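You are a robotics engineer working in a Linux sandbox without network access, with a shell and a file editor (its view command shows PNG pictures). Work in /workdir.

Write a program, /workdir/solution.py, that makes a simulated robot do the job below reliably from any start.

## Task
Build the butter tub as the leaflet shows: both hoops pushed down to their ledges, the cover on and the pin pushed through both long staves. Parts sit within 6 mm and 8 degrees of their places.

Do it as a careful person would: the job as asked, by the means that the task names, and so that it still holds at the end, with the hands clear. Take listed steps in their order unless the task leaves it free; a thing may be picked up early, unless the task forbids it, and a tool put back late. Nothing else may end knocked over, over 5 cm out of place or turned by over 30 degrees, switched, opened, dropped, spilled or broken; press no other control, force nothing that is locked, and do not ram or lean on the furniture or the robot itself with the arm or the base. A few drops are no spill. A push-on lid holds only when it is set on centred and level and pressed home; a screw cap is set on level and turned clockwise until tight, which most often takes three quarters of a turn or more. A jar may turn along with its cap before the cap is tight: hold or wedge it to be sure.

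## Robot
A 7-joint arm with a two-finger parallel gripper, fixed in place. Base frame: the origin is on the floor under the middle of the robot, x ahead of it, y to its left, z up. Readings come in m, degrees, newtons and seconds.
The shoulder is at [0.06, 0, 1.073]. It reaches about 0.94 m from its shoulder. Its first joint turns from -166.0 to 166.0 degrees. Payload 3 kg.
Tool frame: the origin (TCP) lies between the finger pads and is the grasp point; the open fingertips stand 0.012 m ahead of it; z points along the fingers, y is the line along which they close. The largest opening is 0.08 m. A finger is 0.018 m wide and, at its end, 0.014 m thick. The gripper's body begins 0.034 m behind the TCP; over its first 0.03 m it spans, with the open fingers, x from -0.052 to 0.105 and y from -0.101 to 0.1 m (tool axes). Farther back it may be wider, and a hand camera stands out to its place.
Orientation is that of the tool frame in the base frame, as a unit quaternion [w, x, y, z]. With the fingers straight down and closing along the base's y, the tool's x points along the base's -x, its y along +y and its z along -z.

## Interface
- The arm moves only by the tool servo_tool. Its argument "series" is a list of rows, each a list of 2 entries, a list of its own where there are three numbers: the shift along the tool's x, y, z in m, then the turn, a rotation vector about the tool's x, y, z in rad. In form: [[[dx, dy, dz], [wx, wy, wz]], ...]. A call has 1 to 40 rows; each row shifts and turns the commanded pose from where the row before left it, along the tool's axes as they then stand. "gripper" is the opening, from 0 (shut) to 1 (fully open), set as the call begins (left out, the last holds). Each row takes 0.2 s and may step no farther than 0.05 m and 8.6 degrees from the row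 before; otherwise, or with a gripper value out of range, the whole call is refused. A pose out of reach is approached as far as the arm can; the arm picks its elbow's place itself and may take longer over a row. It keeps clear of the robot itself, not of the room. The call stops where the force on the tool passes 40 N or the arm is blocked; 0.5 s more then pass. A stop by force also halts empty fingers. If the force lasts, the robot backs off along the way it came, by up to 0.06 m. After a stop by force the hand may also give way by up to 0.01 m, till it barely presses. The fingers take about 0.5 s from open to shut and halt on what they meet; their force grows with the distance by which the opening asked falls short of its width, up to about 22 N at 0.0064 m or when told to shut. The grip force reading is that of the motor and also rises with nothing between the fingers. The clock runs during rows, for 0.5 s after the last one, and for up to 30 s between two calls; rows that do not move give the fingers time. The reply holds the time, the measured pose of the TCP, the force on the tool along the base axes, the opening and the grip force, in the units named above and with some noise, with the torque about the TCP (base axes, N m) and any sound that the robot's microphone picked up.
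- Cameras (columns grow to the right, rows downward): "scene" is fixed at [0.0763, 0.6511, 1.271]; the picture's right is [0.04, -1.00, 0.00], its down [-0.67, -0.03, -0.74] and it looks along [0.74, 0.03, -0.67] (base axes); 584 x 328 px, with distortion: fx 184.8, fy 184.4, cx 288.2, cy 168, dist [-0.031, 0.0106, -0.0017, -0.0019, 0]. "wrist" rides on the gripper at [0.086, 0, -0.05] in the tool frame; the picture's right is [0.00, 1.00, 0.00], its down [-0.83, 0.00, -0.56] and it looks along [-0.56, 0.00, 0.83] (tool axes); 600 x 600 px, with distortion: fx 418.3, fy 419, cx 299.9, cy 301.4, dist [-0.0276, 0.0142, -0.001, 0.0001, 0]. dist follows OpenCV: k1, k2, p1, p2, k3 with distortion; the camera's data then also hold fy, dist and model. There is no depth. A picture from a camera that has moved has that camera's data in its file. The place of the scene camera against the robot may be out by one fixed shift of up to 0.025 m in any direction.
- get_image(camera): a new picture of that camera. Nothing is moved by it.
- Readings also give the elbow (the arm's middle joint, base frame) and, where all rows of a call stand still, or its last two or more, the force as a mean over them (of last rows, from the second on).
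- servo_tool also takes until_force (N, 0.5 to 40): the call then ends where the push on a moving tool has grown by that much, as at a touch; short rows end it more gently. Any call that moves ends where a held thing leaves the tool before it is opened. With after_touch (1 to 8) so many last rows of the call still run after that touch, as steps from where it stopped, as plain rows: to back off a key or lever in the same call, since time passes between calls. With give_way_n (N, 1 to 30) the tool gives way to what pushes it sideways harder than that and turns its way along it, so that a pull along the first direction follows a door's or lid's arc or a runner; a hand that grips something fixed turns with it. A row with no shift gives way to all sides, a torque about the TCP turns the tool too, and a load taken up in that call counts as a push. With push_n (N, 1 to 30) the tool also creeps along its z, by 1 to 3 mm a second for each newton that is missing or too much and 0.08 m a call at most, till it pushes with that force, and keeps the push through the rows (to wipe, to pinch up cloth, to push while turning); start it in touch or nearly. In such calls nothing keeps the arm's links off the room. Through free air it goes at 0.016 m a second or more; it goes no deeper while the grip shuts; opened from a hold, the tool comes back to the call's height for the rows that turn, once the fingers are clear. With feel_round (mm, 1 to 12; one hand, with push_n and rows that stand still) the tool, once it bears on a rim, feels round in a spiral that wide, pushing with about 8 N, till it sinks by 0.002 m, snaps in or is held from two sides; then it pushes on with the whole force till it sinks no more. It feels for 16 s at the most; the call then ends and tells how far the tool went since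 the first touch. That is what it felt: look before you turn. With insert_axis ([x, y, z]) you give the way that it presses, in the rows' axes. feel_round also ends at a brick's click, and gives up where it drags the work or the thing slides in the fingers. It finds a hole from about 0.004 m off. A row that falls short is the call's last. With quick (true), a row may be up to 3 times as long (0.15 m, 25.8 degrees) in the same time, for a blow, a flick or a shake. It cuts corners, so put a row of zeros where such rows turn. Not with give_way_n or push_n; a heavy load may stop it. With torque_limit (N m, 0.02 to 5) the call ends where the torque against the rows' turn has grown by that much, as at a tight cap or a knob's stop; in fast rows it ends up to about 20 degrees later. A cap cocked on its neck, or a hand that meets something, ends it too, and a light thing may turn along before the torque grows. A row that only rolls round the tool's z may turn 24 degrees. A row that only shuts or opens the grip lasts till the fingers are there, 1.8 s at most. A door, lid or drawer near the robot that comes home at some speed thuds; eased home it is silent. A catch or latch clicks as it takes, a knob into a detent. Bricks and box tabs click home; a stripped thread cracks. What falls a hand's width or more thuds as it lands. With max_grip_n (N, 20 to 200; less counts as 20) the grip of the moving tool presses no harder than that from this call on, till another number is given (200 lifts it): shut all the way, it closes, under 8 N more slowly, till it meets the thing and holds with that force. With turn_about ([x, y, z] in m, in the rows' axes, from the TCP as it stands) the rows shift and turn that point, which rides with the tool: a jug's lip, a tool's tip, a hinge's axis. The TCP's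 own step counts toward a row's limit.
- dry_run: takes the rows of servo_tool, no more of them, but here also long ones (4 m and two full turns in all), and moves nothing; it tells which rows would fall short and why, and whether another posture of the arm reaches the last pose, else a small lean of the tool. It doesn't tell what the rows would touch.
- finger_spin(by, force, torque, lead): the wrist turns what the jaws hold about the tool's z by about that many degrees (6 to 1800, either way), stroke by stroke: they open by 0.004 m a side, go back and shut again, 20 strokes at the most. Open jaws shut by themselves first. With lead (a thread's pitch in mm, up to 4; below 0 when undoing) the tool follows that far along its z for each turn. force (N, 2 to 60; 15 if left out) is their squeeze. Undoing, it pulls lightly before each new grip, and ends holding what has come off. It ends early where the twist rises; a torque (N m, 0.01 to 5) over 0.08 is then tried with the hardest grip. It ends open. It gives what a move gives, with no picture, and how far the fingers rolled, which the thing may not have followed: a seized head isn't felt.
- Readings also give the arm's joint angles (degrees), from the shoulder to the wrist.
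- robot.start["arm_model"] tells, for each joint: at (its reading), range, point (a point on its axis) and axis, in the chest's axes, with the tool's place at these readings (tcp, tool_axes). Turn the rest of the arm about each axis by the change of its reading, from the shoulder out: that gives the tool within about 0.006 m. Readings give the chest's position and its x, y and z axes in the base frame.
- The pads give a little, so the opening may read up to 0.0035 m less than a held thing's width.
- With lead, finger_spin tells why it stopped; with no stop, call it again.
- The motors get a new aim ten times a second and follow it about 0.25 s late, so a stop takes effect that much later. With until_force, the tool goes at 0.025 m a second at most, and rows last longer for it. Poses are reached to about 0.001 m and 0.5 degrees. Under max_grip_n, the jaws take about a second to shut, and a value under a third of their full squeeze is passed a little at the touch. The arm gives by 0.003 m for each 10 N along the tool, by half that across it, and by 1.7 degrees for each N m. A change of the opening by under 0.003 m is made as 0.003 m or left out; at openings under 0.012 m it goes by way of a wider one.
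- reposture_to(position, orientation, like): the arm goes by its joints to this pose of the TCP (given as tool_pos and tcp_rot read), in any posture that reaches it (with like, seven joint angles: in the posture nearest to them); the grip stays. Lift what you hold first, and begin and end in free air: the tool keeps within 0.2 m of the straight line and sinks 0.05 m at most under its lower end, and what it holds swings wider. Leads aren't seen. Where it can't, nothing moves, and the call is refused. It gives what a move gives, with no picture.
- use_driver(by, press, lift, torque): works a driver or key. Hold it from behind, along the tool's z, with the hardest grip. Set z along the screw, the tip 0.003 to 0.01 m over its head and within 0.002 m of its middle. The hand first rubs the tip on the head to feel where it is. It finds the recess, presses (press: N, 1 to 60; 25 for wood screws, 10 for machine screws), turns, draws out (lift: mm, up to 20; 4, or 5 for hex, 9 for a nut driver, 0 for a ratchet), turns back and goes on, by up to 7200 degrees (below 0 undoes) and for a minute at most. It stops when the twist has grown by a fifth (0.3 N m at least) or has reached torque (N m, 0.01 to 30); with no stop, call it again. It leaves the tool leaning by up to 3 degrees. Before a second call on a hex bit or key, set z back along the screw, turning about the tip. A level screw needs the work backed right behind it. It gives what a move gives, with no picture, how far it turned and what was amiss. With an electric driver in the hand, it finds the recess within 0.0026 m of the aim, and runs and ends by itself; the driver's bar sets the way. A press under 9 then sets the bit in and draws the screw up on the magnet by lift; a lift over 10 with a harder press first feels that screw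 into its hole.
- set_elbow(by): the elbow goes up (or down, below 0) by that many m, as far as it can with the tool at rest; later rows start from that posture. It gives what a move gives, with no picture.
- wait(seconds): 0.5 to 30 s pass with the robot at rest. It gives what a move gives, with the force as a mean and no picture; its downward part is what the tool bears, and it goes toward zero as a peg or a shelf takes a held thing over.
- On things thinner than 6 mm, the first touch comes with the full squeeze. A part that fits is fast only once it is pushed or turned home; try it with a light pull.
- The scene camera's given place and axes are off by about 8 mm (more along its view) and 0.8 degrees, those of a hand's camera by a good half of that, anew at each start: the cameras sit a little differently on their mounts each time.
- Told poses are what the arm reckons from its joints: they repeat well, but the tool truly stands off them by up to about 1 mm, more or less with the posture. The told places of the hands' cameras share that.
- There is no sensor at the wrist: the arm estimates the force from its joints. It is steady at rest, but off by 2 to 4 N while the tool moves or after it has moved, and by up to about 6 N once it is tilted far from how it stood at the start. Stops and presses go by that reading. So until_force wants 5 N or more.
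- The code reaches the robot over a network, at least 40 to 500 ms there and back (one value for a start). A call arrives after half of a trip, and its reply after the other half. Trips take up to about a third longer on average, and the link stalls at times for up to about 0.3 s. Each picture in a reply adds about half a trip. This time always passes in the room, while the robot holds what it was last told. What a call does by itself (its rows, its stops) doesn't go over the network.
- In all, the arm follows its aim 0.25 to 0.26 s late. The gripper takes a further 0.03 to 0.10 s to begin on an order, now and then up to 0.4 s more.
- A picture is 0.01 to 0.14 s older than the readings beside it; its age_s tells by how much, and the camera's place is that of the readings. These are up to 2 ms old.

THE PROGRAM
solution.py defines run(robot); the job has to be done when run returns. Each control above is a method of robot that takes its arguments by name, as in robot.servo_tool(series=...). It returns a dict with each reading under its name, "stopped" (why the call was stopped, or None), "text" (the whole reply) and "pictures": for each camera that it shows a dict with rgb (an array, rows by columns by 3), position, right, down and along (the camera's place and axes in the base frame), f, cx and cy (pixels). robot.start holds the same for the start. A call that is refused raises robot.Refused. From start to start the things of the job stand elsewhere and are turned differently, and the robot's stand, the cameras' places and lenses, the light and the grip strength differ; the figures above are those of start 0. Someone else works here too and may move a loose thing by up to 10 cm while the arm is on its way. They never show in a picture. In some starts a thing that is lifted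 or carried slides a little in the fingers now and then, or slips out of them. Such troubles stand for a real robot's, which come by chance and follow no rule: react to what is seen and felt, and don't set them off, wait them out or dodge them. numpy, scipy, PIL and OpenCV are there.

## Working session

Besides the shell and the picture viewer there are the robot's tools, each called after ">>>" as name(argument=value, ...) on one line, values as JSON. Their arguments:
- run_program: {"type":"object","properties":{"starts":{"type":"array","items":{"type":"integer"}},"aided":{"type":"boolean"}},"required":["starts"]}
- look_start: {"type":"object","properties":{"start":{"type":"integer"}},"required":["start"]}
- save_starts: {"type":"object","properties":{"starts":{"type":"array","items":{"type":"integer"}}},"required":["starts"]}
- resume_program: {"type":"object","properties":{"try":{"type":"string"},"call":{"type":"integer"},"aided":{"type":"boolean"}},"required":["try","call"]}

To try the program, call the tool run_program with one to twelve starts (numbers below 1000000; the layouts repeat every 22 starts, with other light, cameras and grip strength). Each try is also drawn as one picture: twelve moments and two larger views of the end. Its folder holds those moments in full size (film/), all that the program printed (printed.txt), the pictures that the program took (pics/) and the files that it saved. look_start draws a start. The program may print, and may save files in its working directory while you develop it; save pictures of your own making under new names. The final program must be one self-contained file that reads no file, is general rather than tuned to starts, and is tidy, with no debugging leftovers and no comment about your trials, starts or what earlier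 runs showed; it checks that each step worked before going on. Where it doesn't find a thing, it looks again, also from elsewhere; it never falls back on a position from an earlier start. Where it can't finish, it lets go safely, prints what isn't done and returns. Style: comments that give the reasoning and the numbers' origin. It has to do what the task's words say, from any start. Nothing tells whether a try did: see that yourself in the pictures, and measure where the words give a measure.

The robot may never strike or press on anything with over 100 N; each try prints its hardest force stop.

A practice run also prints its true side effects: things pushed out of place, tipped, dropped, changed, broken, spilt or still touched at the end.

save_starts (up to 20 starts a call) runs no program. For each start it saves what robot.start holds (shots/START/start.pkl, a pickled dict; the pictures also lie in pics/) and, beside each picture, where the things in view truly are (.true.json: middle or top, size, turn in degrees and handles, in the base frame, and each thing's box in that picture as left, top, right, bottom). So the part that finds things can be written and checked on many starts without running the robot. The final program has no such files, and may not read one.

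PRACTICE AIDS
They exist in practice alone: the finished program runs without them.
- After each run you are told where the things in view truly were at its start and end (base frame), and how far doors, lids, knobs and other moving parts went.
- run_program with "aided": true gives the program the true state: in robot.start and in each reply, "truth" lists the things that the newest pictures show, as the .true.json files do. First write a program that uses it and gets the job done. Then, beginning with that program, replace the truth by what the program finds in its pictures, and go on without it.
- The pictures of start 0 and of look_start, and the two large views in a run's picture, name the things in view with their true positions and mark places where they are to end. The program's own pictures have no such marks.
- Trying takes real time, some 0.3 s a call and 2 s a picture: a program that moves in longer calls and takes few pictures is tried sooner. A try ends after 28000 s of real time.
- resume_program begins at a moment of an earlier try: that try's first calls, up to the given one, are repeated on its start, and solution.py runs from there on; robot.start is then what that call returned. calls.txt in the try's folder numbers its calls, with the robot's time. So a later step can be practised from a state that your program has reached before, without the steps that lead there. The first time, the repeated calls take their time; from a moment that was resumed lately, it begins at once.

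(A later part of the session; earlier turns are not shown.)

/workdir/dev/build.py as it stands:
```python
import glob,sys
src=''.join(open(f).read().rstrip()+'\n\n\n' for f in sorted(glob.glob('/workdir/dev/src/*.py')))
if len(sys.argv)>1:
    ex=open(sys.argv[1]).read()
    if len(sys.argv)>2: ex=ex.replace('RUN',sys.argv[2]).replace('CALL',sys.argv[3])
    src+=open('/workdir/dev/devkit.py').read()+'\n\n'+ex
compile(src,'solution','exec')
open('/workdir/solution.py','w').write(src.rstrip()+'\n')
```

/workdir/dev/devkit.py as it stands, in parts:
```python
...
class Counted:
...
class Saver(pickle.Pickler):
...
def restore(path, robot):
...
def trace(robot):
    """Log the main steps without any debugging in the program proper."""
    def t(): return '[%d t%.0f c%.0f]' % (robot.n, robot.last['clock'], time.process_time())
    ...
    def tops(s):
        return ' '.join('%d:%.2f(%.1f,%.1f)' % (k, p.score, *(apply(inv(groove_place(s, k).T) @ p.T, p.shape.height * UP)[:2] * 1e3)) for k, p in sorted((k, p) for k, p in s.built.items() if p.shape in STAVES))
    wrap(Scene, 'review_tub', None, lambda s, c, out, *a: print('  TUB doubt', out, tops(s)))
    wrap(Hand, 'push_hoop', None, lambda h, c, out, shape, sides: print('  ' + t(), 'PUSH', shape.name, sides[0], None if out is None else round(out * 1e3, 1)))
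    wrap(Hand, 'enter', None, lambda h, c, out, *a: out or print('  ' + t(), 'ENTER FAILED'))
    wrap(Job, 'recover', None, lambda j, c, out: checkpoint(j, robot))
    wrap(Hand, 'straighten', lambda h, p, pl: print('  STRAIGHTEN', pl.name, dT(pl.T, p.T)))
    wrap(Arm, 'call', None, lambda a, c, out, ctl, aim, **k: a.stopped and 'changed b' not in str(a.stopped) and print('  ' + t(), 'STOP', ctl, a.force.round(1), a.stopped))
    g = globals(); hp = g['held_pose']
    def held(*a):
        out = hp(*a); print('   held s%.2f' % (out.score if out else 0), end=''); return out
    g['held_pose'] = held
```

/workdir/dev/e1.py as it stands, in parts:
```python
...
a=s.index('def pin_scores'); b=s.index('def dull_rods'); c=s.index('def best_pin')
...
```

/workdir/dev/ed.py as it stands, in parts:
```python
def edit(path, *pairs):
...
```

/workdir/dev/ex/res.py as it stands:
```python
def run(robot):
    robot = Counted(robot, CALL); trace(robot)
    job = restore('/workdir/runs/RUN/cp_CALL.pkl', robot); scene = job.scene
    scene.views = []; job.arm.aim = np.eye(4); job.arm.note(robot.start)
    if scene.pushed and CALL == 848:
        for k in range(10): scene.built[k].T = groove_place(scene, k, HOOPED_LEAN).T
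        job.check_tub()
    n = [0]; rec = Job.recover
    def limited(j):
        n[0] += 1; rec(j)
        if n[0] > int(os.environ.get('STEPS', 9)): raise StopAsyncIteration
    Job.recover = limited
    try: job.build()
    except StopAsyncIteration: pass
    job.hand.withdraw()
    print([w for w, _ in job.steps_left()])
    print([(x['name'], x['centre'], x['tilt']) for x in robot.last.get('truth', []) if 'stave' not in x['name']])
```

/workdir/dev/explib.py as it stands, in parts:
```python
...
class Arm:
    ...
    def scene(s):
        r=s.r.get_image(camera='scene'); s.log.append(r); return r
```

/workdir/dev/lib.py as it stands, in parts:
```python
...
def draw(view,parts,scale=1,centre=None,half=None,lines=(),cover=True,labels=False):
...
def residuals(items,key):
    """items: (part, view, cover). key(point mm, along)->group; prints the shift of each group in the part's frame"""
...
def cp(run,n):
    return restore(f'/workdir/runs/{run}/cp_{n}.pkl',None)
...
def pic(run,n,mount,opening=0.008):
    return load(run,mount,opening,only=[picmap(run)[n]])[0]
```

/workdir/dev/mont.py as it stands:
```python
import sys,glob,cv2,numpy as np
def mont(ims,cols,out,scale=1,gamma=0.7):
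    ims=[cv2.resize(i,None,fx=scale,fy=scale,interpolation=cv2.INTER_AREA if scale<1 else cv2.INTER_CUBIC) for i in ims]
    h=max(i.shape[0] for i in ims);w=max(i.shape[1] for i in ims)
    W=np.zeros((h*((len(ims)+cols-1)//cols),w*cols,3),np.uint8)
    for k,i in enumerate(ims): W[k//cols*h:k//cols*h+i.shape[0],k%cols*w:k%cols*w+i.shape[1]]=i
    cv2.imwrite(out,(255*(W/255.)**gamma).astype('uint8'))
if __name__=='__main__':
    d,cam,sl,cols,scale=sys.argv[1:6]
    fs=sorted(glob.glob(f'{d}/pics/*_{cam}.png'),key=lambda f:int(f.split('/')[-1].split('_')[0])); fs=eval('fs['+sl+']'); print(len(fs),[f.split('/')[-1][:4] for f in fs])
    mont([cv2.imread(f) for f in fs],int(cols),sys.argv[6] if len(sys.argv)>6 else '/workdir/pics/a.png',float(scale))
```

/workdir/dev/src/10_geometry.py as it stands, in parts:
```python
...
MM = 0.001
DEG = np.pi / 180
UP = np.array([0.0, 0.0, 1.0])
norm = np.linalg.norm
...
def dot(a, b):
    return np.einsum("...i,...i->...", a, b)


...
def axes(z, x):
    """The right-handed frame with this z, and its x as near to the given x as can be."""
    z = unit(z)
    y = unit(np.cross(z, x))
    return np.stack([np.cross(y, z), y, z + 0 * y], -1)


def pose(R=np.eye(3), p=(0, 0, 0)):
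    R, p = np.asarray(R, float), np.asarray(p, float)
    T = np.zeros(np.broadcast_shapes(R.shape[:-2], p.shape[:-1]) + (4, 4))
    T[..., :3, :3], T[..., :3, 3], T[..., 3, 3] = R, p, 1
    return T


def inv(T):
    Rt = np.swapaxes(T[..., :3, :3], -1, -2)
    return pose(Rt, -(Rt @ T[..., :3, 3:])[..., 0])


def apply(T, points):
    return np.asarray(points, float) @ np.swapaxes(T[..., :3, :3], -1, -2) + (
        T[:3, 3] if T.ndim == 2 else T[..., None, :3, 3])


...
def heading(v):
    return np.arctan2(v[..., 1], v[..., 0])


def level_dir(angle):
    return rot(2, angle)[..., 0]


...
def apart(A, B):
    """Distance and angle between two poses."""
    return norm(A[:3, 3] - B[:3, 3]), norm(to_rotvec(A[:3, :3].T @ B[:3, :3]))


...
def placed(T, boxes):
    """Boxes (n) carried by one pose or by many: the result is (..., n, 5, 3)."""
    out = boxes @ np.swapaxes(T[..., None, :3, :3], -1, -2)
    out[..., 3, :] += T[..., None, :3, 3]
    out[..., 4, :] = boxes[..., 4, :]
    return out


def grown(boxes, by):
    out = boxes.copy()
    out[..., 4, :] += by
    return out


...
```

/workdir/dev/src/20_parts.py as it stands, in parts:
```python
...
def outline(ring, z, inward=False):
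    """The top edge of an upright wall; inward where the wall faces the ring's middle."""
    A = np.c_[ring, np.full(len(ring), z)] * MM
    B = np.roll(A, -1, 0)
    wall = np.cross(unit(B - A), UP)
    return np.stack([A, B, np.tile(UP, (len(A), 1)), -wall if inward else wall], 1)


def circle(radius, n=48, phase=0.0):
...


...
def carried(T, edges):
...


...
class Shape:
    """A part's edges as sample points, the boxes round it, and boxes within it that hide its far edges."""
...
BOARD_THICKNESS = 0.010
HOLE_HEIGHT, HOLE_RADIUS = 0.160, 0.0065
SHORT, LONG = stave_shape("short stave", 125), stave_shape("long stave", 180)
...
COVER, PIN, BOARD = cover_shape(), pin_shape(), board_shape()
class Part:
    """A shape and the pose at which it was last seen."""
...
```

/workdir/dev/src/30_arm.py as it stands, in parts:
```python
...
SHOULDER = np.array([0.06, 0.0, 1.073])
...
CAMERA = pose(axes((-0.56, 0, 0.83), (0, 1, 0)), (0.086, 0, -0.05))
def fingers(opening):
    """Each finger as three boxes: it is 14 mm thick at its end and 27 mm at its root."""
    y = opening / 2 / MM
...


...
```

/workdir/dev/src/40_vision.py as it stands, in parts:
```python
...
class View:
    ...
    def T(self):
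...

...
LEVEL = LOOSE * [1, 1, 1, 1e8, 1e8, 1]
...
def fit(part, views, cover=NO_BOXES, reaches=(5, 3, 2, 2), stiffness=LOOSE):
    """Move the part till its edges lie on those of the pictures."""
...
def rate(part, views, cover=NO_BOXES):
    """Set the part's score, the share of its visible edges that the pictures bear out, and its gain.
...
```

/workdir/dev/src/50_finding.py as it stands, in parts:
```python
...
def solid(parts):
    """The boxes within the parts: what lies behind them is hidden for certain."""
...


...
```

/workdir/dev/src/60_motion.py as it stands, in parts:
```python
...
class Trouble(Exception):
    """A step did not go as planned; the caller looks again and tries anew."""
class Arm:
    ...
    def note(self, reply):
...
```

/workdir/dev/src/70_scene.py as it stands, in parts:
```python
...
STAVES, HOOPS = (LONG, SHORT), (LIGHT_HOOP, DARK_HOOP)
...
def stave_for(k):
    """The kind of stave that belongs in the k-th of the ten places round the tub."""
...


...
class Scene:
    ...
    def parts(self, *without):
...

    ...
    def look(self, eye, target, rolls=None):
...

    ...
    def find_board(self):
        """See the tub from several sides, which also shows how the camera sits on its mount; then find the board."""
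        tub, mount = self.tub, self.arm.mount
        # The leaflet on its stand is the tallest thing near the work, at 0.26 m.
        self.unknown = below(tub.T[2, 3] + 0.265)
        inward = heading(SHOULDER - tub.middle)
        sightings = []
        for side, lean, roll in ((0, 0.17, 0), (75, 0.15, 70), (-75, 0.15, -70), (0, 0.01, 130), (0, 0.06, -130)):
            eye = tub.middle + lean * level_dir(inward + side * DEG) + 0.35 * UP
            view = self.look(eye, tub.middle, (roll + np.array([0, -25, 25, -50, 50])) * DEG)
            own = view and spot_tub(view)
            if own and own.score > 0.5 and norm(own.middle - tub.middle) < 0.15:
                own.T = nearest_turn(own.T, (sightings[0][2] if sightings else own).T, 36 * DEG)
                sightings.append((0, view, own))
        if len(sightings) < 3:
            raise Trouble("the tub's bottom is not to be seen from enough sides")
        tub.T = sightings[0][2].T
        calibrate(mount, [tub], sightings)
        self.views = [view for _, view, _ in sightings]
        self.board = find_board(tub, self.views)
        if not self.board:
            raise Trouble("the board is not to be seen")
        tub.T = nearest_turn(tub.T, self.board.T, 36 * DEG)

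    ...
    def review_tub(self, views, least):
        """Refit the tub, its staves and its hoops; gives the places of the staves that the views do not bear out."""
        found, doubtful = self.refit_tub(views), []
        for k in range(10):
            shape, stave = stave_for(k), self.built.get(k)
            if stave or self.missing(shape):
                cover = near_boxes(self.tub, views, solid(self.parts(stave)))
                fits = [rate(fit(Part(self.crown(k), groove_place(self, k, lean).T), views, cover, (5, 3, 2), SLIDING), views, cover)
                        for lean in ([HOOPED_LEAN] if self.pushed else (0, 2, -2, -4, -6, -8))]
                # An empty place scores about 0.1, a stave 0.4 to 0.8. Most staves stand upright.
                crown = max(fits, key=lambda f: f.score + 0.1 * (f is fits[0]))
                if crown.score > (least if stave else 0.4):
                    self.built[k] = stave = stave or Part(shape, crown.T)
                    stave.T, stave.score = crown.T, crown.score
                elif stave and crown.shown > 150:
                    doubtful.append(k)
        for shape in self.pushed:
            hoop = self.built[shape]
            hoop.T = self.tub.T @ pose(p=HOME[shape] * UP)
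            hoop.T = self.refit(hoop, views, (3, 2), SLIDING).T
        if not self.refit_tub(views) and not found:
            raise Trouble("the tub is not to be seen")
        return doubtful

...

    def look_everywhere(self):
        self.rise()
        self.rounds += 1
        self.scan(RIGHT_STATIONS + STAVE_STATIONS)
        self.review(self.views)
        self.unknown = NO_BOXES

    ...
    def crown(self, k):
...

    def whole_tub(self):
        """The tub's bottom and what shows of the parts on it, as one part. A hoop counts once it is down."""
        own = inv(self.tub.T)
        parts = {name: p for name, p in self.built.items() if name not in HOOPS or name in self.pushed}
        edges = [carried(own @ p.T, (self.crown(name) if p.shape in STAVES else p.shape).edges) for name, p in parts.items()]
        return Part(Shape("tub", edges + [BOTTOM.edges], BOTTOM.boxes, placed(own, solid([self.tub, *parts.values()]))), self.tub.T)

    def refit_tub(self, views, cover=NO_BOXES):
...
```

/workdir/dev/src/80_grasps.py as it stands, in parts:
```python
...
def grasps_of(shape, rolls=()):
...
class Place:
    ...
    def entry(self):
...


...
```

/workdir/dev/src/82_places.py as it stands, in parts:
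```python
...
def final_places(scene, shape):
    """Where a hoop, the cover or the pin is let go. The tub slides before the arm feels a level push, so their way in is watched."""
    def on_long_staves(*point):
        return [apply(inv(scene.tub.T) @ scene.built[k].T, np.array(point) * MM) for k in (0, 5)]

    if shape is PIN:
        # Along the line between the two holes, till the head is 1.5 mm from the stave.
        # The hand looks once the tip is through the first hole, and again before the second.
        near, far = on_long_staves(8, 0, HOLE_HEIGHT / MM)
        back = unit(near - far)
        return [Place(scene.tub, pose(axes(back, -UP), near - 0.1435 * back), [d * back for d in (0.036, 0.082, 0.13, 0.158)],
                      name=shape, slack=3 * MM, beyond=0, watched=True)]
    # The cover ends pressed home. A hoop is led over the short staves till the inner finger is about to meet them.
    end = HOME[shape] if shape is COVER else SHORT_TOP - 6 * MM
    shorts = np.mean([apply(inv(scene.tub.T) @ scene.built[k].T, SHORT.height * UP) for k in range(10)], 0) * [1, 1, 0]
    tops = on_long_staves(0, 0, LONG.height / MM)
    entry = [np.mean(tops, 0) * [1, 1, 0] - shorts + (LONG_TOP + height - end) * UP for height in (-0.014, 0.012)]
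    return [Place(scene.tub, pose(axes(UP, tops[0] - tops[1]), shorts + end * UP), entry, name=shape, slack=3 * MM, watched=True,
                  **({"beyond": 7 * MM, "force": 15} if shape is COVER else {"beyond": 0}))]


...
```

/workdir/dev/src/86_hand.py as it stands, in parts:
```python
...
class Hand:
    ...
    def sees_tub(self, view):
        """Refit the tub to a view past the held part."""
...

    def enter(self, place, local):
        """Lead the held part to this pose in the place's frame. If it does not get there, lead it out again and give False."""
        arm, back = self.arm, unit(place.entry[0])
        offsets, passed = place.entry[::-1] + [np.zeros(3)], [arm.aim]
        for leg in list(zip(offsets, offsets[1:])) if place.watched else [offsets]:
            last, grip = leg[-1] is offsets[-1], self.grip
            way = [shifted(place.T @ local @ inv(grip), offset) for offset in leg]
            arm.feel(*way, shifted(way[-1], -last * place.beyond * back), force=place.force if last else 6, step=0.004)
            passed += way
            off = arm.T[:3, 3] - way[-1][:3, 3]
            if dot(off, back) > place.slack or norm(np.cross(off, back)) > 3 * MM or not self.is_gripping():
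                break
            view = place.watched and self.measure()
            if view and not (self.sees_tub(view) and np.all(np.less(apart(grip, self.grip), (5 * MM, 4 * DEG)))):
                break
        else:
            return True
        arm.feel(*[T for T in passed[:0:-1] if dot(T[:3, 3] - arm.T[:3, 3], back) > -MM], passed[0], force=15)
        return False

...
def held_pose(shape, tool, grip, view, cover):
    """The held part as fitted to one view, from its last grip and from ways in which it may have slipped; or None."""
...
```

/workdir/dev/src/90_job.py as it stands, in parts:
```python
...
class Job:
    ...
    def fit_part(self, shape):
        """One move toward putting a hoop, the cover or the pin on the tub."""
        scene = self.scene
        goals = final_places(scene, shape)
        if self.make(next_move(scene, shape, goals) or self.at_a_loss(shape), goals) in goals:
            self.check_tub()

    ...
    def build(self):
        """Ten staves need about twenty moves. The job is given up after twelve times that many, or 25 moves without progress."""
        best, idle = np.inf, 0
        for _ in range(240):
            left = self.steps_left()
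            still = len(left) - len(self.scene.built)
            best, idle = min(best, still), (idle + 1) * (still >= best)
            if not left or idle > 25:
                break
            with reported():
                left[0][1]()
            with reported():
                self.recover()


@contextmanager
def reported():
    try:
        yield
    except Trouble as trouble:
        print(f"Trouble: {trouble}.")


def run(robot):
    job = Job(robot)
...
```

View /workdir/runs/026_start0/film.png

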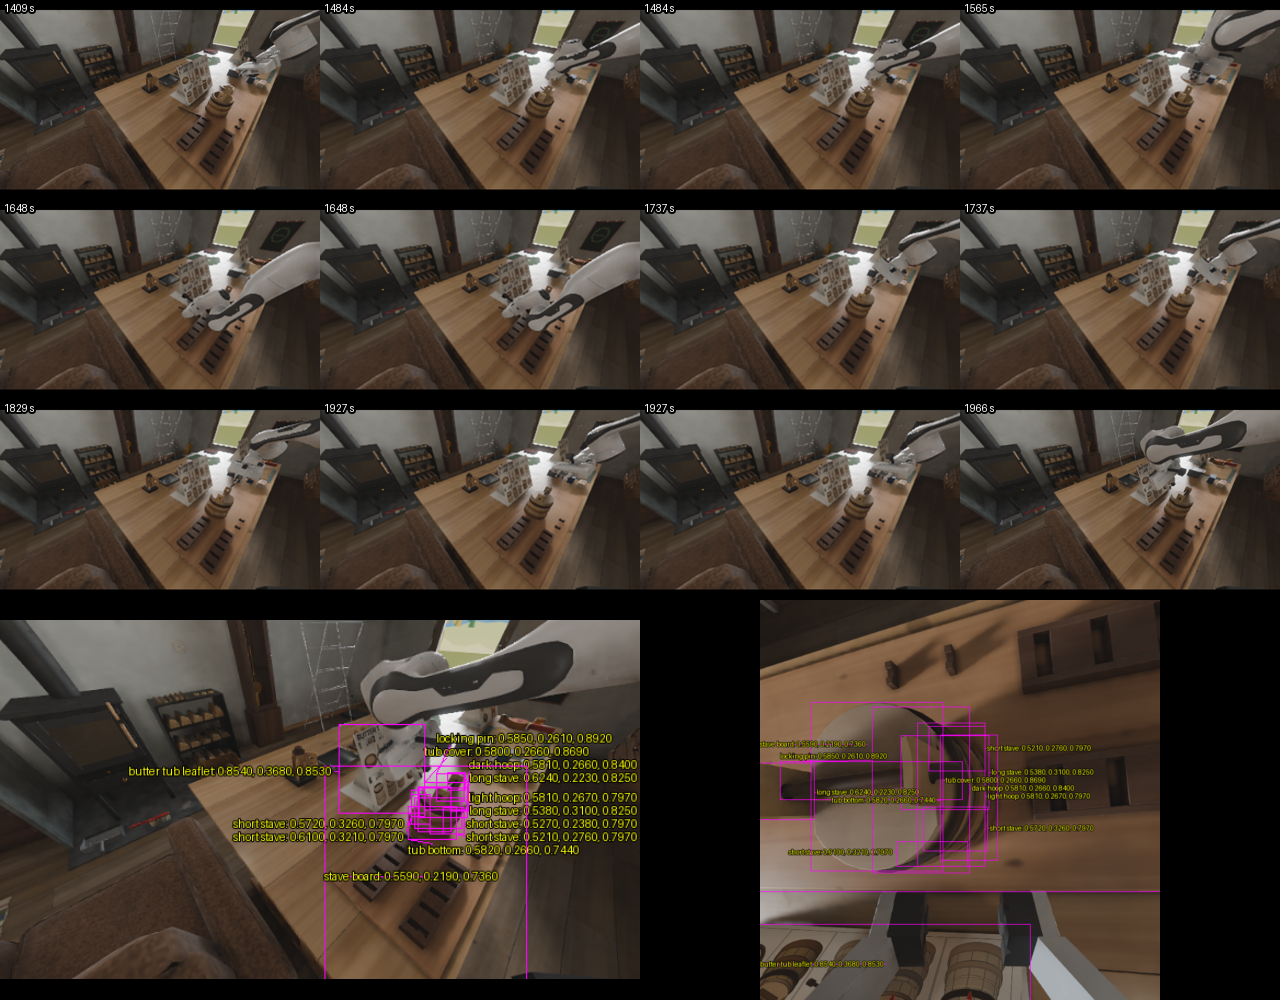

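```bash
cd /workdir/dev; cat > t5.py <<'E'
from lib import *
run='026_start0'
job=cp(run,1118); sc=job.scene; m=job.arm.mount
ims=[]
for n in (1140,1143,1146,1149,1152,1099):
    v=pic(run,n,m,None)
    ims.append(draw(v,[sc.built[0],sc.built[5]] if n in(1140,1146) else [],1))
mont(ims,3,'/workdir/pics/a.png',1,1)
E
python t5.py
```

```text
(no output)
```

View /workdir/pics/a.png

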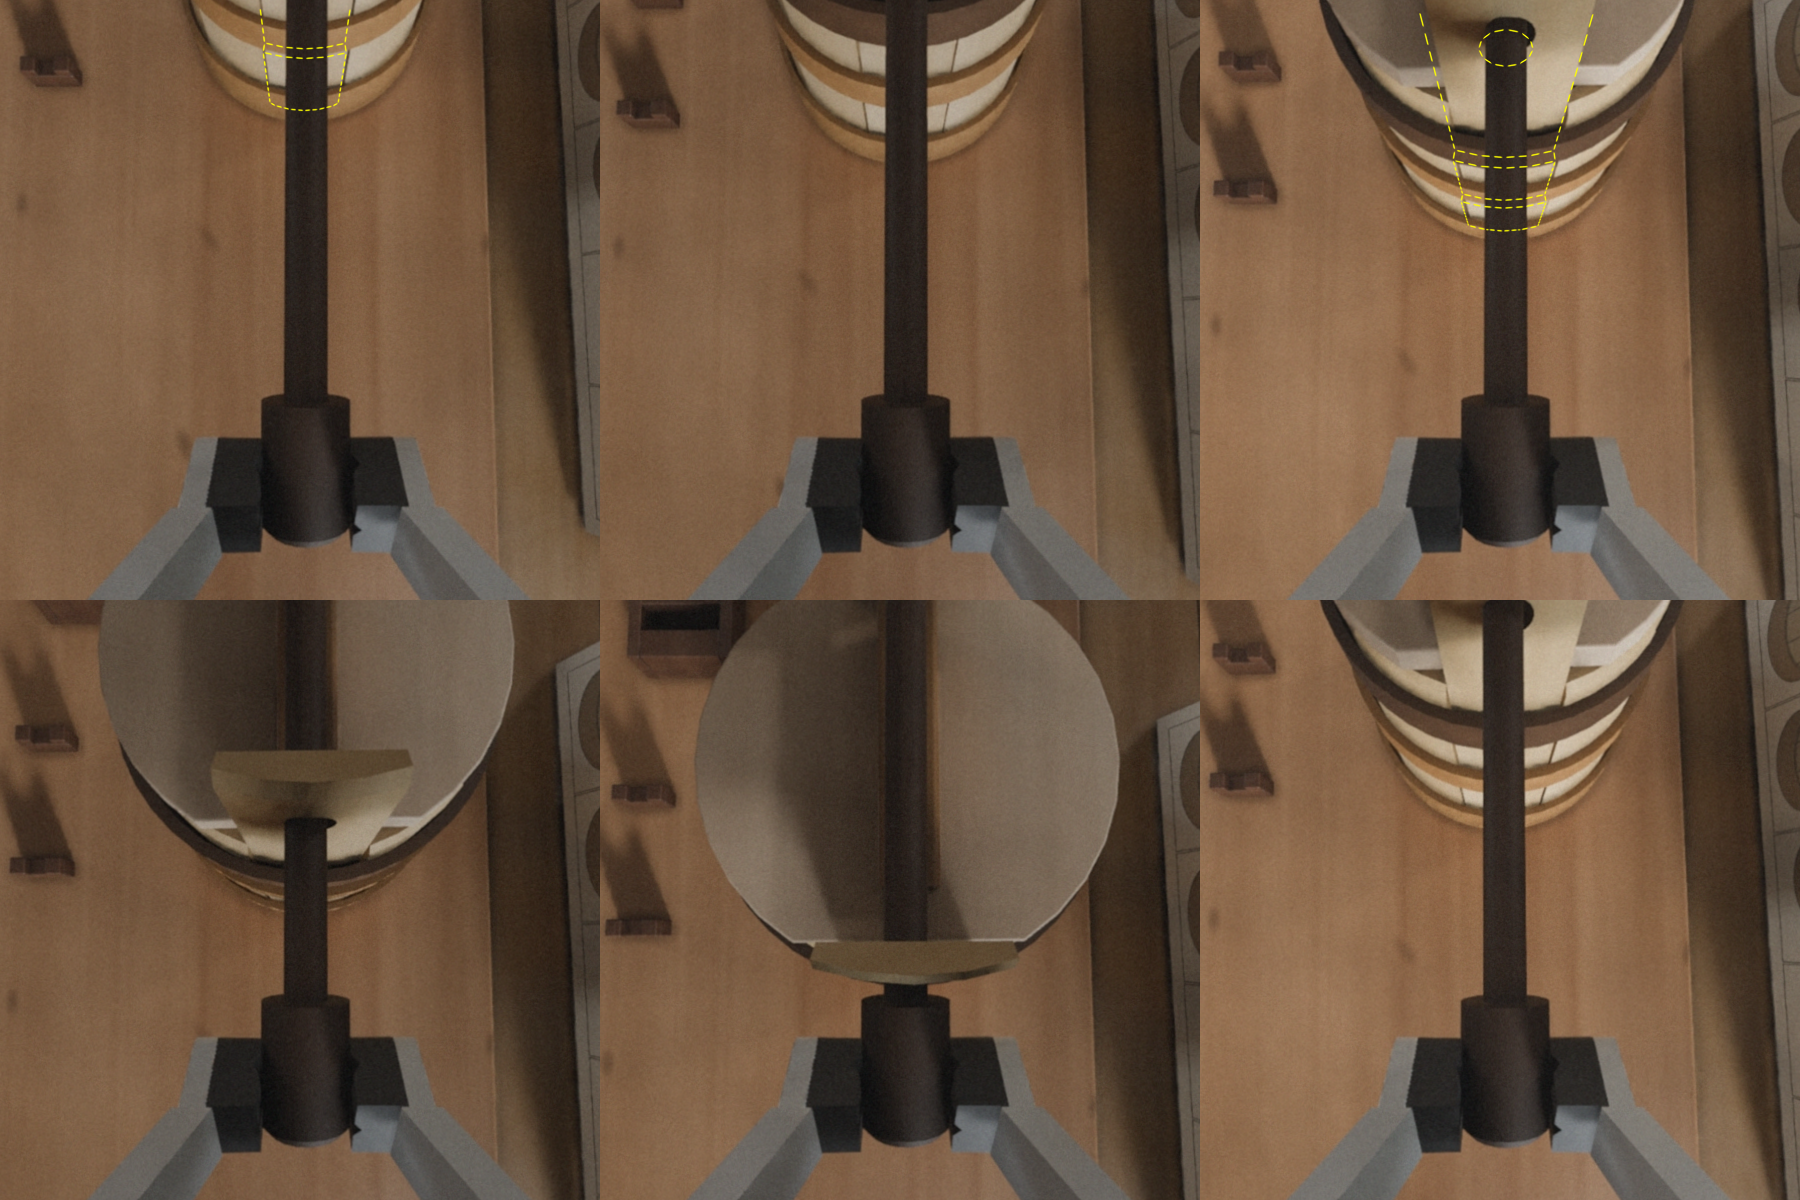

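```bash
cd /workdir/dev; cat > ex/holes.py <<'E'
def run(robot):
    robot = Counted(robot, CALL); trace(robot)
    job = restore('/workdir/runs/RUN/cp_CALL.pkl', robot); scene = job.scene
    scene.views = []; job.arm.aim = np.eye(4); job.arm.note(robot.start)
    for az, el, d in ((0, 25, .17), (-30, 30, .17), (30, 30, .17), (-35, 40, .2), (25, 45, .2), (180, 25, .17), (210, 30, .17), (150, 35, .17)):
        eye = apply(scene.tub.T, d * (np.cos(el * DEG) * level_dir(az * DEG) + np.sin(el * DEG) * UP) + 0.165 * UP)
        v = scene.look(eye, apply(scene.tub.T, 0.155 * UP))
        print(az, robot.n, v and (apply(inv(scene.tub.T), v.eye) * 1e3).round())
E
python build.py ex/holes.py 025_start0 968
```

```text
(no output)
```

>>> resume_program(try="025_start0", call=968, aided=true)

```text
start 0: the program ran to its end; ended at 1656 s after 28 calls; force stops 0; side effects: none; picture: runs/027_start0/film.png
truly, at the start (base frame, m): long stave middle [0.381, 0.594, 0.734], turned 12.0 degrees; short stave middle [0.177, 0.463, 0.731], turned -53.0 degrees; short stave middle [0.421, 0.486, 0.754], turned -147.0 degrees; short stave middle [0.349, 0.367, 0.753], turned -148.0 degrees; short stave middle [0.483, 0.135, 0.746], turned 120.0 degrees; long stave middle [0.245, 0.66, 0.727], turned -30.0 degrees; short stave middle [0.477, 0.227, 0.736], turned 48.0 degrees; short stave middle [0.402, 0.523, 0.792], turned -112.0 degrees; short stave middle [0.457, 0.205, 0.753], turned 139.0 degrees; short stave middle [0.5, 0.316, 0.792], turned -115.0 degrees; light hoop middle [0.735, 0.149, 0.738], turned -45.0 degrees; dark hoop middle [0.756, -0.138, 0.738], turned -125.0 degrees; tub cover middle [0.897, 0.043, 0.746], turned -67.0 degrees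; locking pin middle [0.575, 0.455, 0.733], turned -128.0 degrees; stave board middle [0.559, 0.219, 0.736], turned -45.0 degrees; tub bottom middle [0.594, 0.255, 0.744], turned -45.0 degrees
truly, at the end (base frame, m): long stave middle [0.55, 0.297, 0.825], turned 135.0 degrees; short stave middle [0.539, 0.226, 0.797], turned -153.0 degrees; short stave middle [0.584, 0.315, 0.798], turned 99.0 degrees; long stave middle [0.637, 0.21, 0.825], turned -45.0 degrees; short stave middle [0.648, 0.282, 0.797], turned 27.0 degrees; short stave middle [0.621, 0.309, 0.798], turned 63.0 degrees; short stave middle [0.533, 0.263, 0.797], turned 171.0 degrees; light hoop middle [0.594, 0.254, 0.797], turned 179.0 degrees; dark hoop middle [0.594, 0.255, 0.84], turned 84.0 degrees; tub cover middle [0.594, 0.253, 0.869], turned 135.0 degrees; locking pin middle [0.576, 0.455, 0.733], turned -128.0 degrees; tub bottom middle [0.594, 0.254, 0.744], turned -45.0 degrees; stave board middle [0.559, 0.219, 0.736], turned -45.0 degrees; butter tub leaflet middle [0.854, 0.368, 0.853], turned -44.0 degrees
0 972 [152.   2. 235.]
-30 975 [127. -71. 248.]
30 978 [125.  73. 248.]
-35 981 [124. -86. 292.]
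25 984 [126.  60. 304.]
180 988 [-151.    1.  235.]
210 993 [-124.  -72.  249.]
150 996 [-118.   68.  261.]
```

```bash
cd /workdir/dev; cat > t5.py <<'E'
from lib import *
run='027_start0'
job=cp('025_start0',968); sc=job.scene; m=job.arm.mount
V=[pic(run,n,m,0.02) for n in (972,975,978,981,984,988,993,996)]
ims=[]
for k in (0,5):
    cover=solid(sc.parts(sc.built[k]))
    f=Part(sc.crown(k),sc.built[k].T)
    print(k,(apply(inv(sc.tub.T)@f.T,(0.004,0,0.16))*1e3).round(1))
    for vs in (V,V[:3],V[3:5],V[5:]):
        f=rate(fit(Part(sc.crown(k),sc.built[k].T),vs,cover,(8,5,3,2,2)),vs,cover)
        print('  ',(apply(inv(sc.tub.T)@f.T,[(0.004,0,0.16),(0,0,0)])*1e3).round(1).ravel(),'%.2f'%f.score)
    f=rate(fit(Part(sc.crown(k),sc.built[k].T),V,cover,(8,5,3,2,2)),V,cover)
    def key(p,a):
        if abs(p[1])<8 and abs(p[2]-160)<8: return ('hole',round(p[0]),'top' if p[2]>163 else 'bot' if p[2]<157 else 'l' if p[1]>0 else 'r')
        if p[2]>179: return ('top',p[0]>1)
    residuals([(f,v,cover) for v in V],key)
    for v in (V[0],V[1],V[5]):
        ims.append(draw(v,[f],4,apply(f.T,(0.004,0,0.16)),75,cover=False))
mont(ims,3,'/workdir/pics/a.png',1,1)
E
python t5.py
```

```text
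0 [ 58.6   0.1 165. ]
   [ 58.6  -0.3 164.8  54.6  -0.    4.8] 0.58
   [ 58.7  -0.3 164.9  54.2  -0.    5. ] 0.63
   [ 58.4  -0.4 164.8  53.2   0.1   4.8] 0.64
   [ 58.6  -0.4 164.3  54.2  -0.5   4.3] 0.58
('hole', 0, 'bot') 12 clear 0.78 [0.02 0.09 0.02] res 1.98
('hole', 0, 'l') 6 clear 0.49 [-0.17  0.12 -0.05] res 0.29
('hole', 0, 'r') 6 clear 0.84 [-0.07 -0.29 -0.13] res 0.76
('hole', 0, 'top') 12 clear 0.19 [-0.08  0.24 -0.27] res 1.63
('hole', 8, 'bot') 20 clear 0.65 [ 0.24 -0.26 -0.62] res 0.45
('hole', 8, 'l') 10 clear 1.00 [-0.17 -0.03 -0.25] res 1.07
('hole', 8, 'r') 10 clear 0.90 [-0.09  0.04 -0.21] res 0.71
('hole', 8, 'top') 20 clear 0.25 [ 0.56 -0.1  -0.31] res 0.78
('top', np.False_) 55 clear 0.89 [-0.18 -0.   -0.19] res 0.47
('top', np.True_) 78 clear 0.97 [-0.08  0.02 -0.04] res 0.47
5 [-58.   -0.3 165. ]
   [-57.9  -0.8 164.8 -52.3  -0.1   4.9] 0.47
   [-57.4  -0.7 165.3 -54.8   0.2   5.2] 0.58
   [-57.9  -0.7 165.1 -54.8   0.5   5.1] 0.64
   [-57.7  -0.8 164.3 -54.6  -1.3   4.3] 0.46
('hole', 0, 'bot') 20 clear 1.00 [-0.25 -0.04 -1.29] res 0.33
('hole', 0, 'l') 10 clear 1.00 [-0.24 -0.4  -0.54] res 0.45
('hole', 0, 'r') 10 clear 1.00 [-0.16  0.28 -0.47] res 0.84
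('hole', 0, 'top') 20 clear 0.21 [-0.03  0.01 -0.03] res 2.88
('hole', 8, 'bot') 12 clear 0.47 [ 0.26  0.19 -0.17] res 0.11
('hole', 8, 'l') 6 clear 0.62 [-0.29  0.04 -0.15] res 0.07
('hole', 8, 'r') 6 clear 0.45 [-0.06  0.45  0.08] res 0.07
('hole', 8, 'top') 12 clear 0.17 [ 0.58 -0.13 -0.41] res 0.15
('top', np.False_) 54 clear 0.90 [ 0.06 -0.    0.01] res 0.24
('top', np.True_) 75 clear 1.00 [0.1  0.15 0.03] res 0.36
```

View /workdir/pics/a.png

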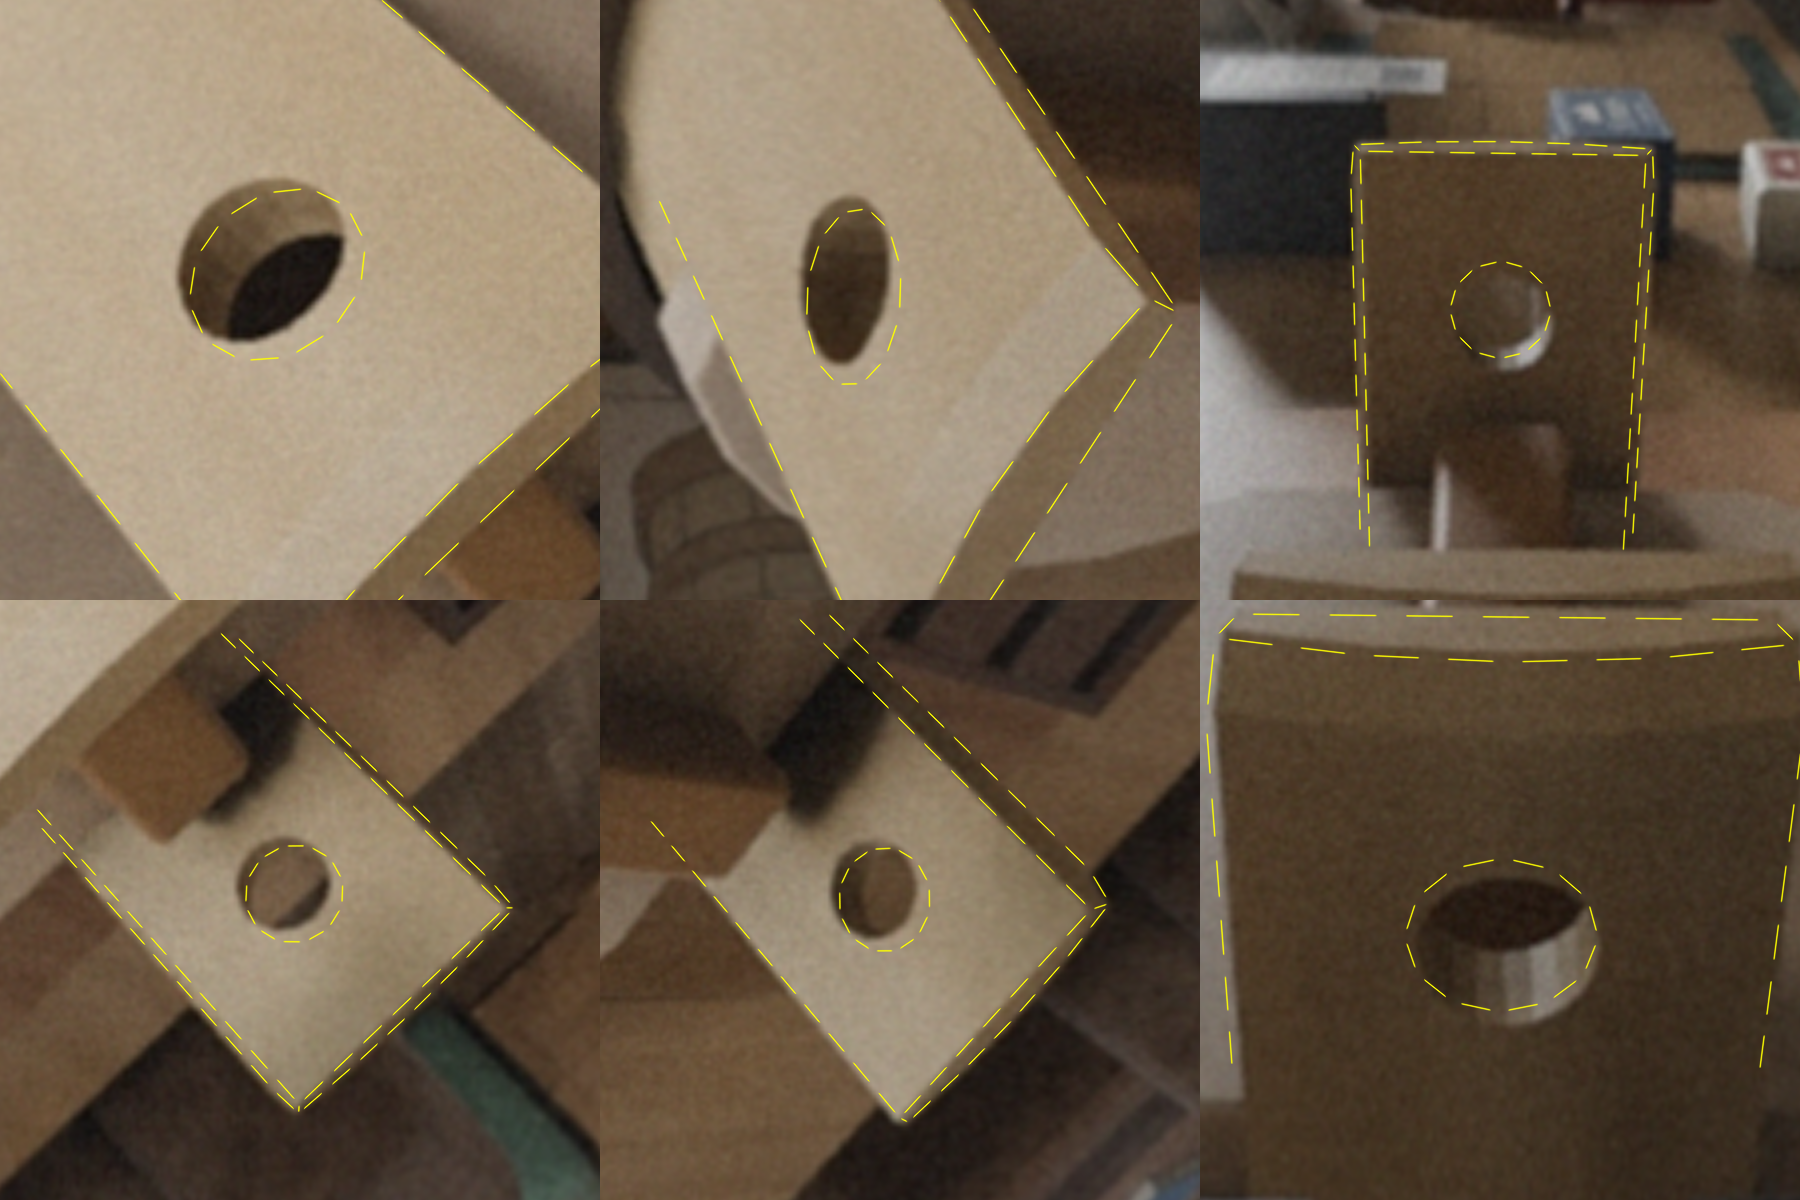

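```bash
cd /workdir/dev; cat > t5.py <<'E'
from lib import *
import lib
run='027_start0'
job=cp('025_start0',968); sc=job.scene; m=job.arm.mount
V=[pic(run,n,m,0.02) for n in (972,975,978,981,984,988,993,996)]
F={}
for k in (0,5):
    cover=solid(sc.parts(sc.built[k])); F[k]=fit(Part(sc.crown(k),sc.built[k].T),V,cover,(8,5,3,2,2)),cover
for r in (6.0,6.25,6.5):
  row=[]
  for h in np.arange(157.5,159.6,0.25):
    E=[carried(pose(axes((sg,0,0),UP),(x*MM,0,h*MM)),outline(circle(r,20),0,inward=True)) for x,sg in ((0,-1),(8,1))]
    S=Shape('h',E,LONG.boxes,LONG.core)
    row.append(np.mean([rate(Part(S,f.T),V,c).score for f,c in F.values()]))
  print(r,np.round(row,2))
# pin tip
run='026_start0'; job=cp(run,1000); v=pic(run,991,m,None); v2=pic(run,997,m,None)
tool=v.told@inv(CAMERA); cv=placed(tool,grown(fingers(0.01),-0.5*MM))
g=grasps_of(PIN); T=[T for T in g.T if abs(T[2,3]-0.067)<0.002 and abs(T[0,3]+0.012)<0.002 and T[0,2]>0.7]
f=max(filter(None,[held_pose(PIN,tool,inv(t),v,cv) for t in T]),key=lambda f:f.score)
mont([draw(v,[f],8,f.T[:3,3],40),draw(v,[],8,f.T[:3,3],40)],2,'/workdir/pics/a.png',1,1)
E
python t5.py
```

```text
6.0 [0.4  0.52 0.57 0.52 0.41 0.32 0.26 0.21 0.17]
6.25 [0.44 0.53 0.55 0.49 0.4  0.32 0.24 0.19 0.16]
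6.5 [0.41 0.41 0.37 0.36 0.35 0.31 0.25 0.2  0.16]
```

View /workdir/pics/a.png

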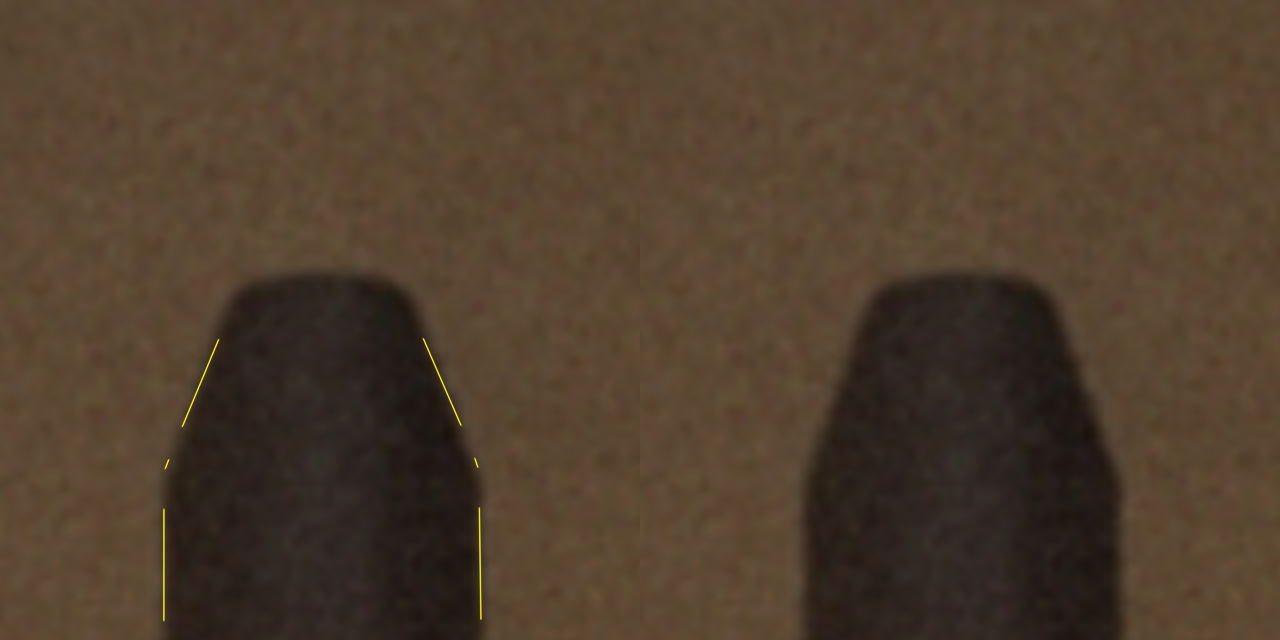

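```bash
cd /workdir/dev; cat > e1.py <<'E'
from ed import edit
edit('src/20_parts.py',('HOLE_HEIGHT, HOLE_RADIUS = 0.160, 0.0065','HOLE_HEIGHT, HOLE_RADIUS = 0.158, 0.0062'))
edit('src/70_scene.py',
('''        for k in range(10):
            shape, stave = stave_for(k), self.built.get(k)
''','''        for k in (0, 5) if COVER in self.built else range(10):
            shape, stave = stave_for(k), self.built.get(k)
'''),
('''        edges = [carried(own @ p.T, (self.crown(name) if p.shape in STAVES else p.shape).edges) for name, p in parts.items()]
''','''        edges = [carried(own @ p.T, (self.crown(name) if p.shape in STAVES else p.shape).edges) for name, p in parts.items()
                 if p.shape is not SHORT or COVER not in parts]
'''),
('''    def look_everywhere(self):''','''    def look_at_holes(self):
        """Fit the long staves to pictures from where the pin comes, which show both holes."""
        holes = apply(self.tub.T, HOLE_HEIGHT * UP)
        eyes = [holes + self.tub.T[:3, :3] @ (0.15 * level_dir(a * DEG) + 0.09 * UP) for a in (-30, 0, 30)]
        views = list(filter(None, (self.look(eye, holes) for eye in eyes)))
        if len(views) > 1:
            self.review_tub(views, 0.3)
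            for k in (0, 5):
                stave = self.built[k]
                crown = fit(Part(self.crown(k), stave.T), views, solid(self.parts(stave)), (4, 3, 2, 2), LEVEL)
                stave.T = crown.T if norm(crown.middle - stave.middle) < 2.5 * MM else stave.T

    def look_everywhere(self):'''),
('''        inward = heading(SHOULDER - tub.middle)
''','''        inward = heading(SHOULDER - tub.middle) + 0.4 * np.sin(2 * self.rounds)
'''),
('''            raise Trouble("the tub's bottom is not to be seen from enough sides")
''','''            self.rounds += 1
            raise Trouble("the tub's bottom is not to be seen from enough sides")
'''),
('''            raise Trouble("the board is not to be seen")
''','''            self.rounds += 1
            raise Trouble("the board is not to be seen")
'''))
edit('src/82_places.py',
('''        # The hand looks once the tip is through the first hole, and again before the second.
''','''        # The tip meets them 143 and 27 mm before that. The hand looks just past each, so that a miss hardly moves the tub.
'''),
('[d * back for d in (0.036, 0.082, 0.13, 0.158)]','[d * MM * back for d in (11, 21, 40, 85, 125, 137, 158)]'))
edit('src/86_hand.py',
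('''        offsets, passed = place.entry[::-1] + [np.zeros(3)], [arm.aim]
''','''        offsets, passed, start = place.entry[::-1] + [np.zeros(3)], [arm.aim], place.frame.middle
'''),
('''            if view and not (self.sees_tub(view) and np.all(np.less(apart(grip, self.grip), (5 * MM, 4 * DEG)))):
''','''            if view and not (self.sees_tub(view) and dot(start - place.frame.middle, back) < 3 * MM
                             and np.all(np.less(apart(grip, self.grip), (5 * MM, 4 * DEG)))):
'''))
edit('src/90_job.py',
('''        goals = final_places(scene, shape)
''','''        if shape is PIN:
            scene.look_at_holes()
        goals = final_places(scene, shape)
'''),
('''        """Ten staves need about twenty moves. The job is given up after twelve times that many, or 25 moves without progress."""''',
'''        """The job takes some 30 moves. It is given up after 200, or after 25 without progress."""'''),
('range(240)','range(200)'),
('''    try:
        yield
    except Trouble as trouble:
        print(f"Trouble: {trouble}.")
''','''    """Whatever goes wrong in a step is told, and the job goes on from a new look."""
    try:
        yield
    except Exception as trouble:
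        print(f"{type(trouble).__name__}: {trouble}.")
'''))
edit('devkit.py',
("""    g = globals(); hp""","""    @contextmanager
    def rep():
        try: yield
        except Trouble as e: print(t(), 'Trouble:', e)
        except Exception:
            import traceback; print(t(), 'BUG', traceback.format_exc())
    globals()['reported'] = rep
    g = globals(); hp"""))
s=open('ex/res.py').read().replace('StopAsyncIteration','KeyboardInterrupt')
s=s[:s.index('    if scene.pushed and')]+s[s.index('    n = [0]'):]
open('ex/res.py','w').write(s)
E
python e1.py; python build.py ex/res.py 026_start0 1000
```

```text
(no output)
```

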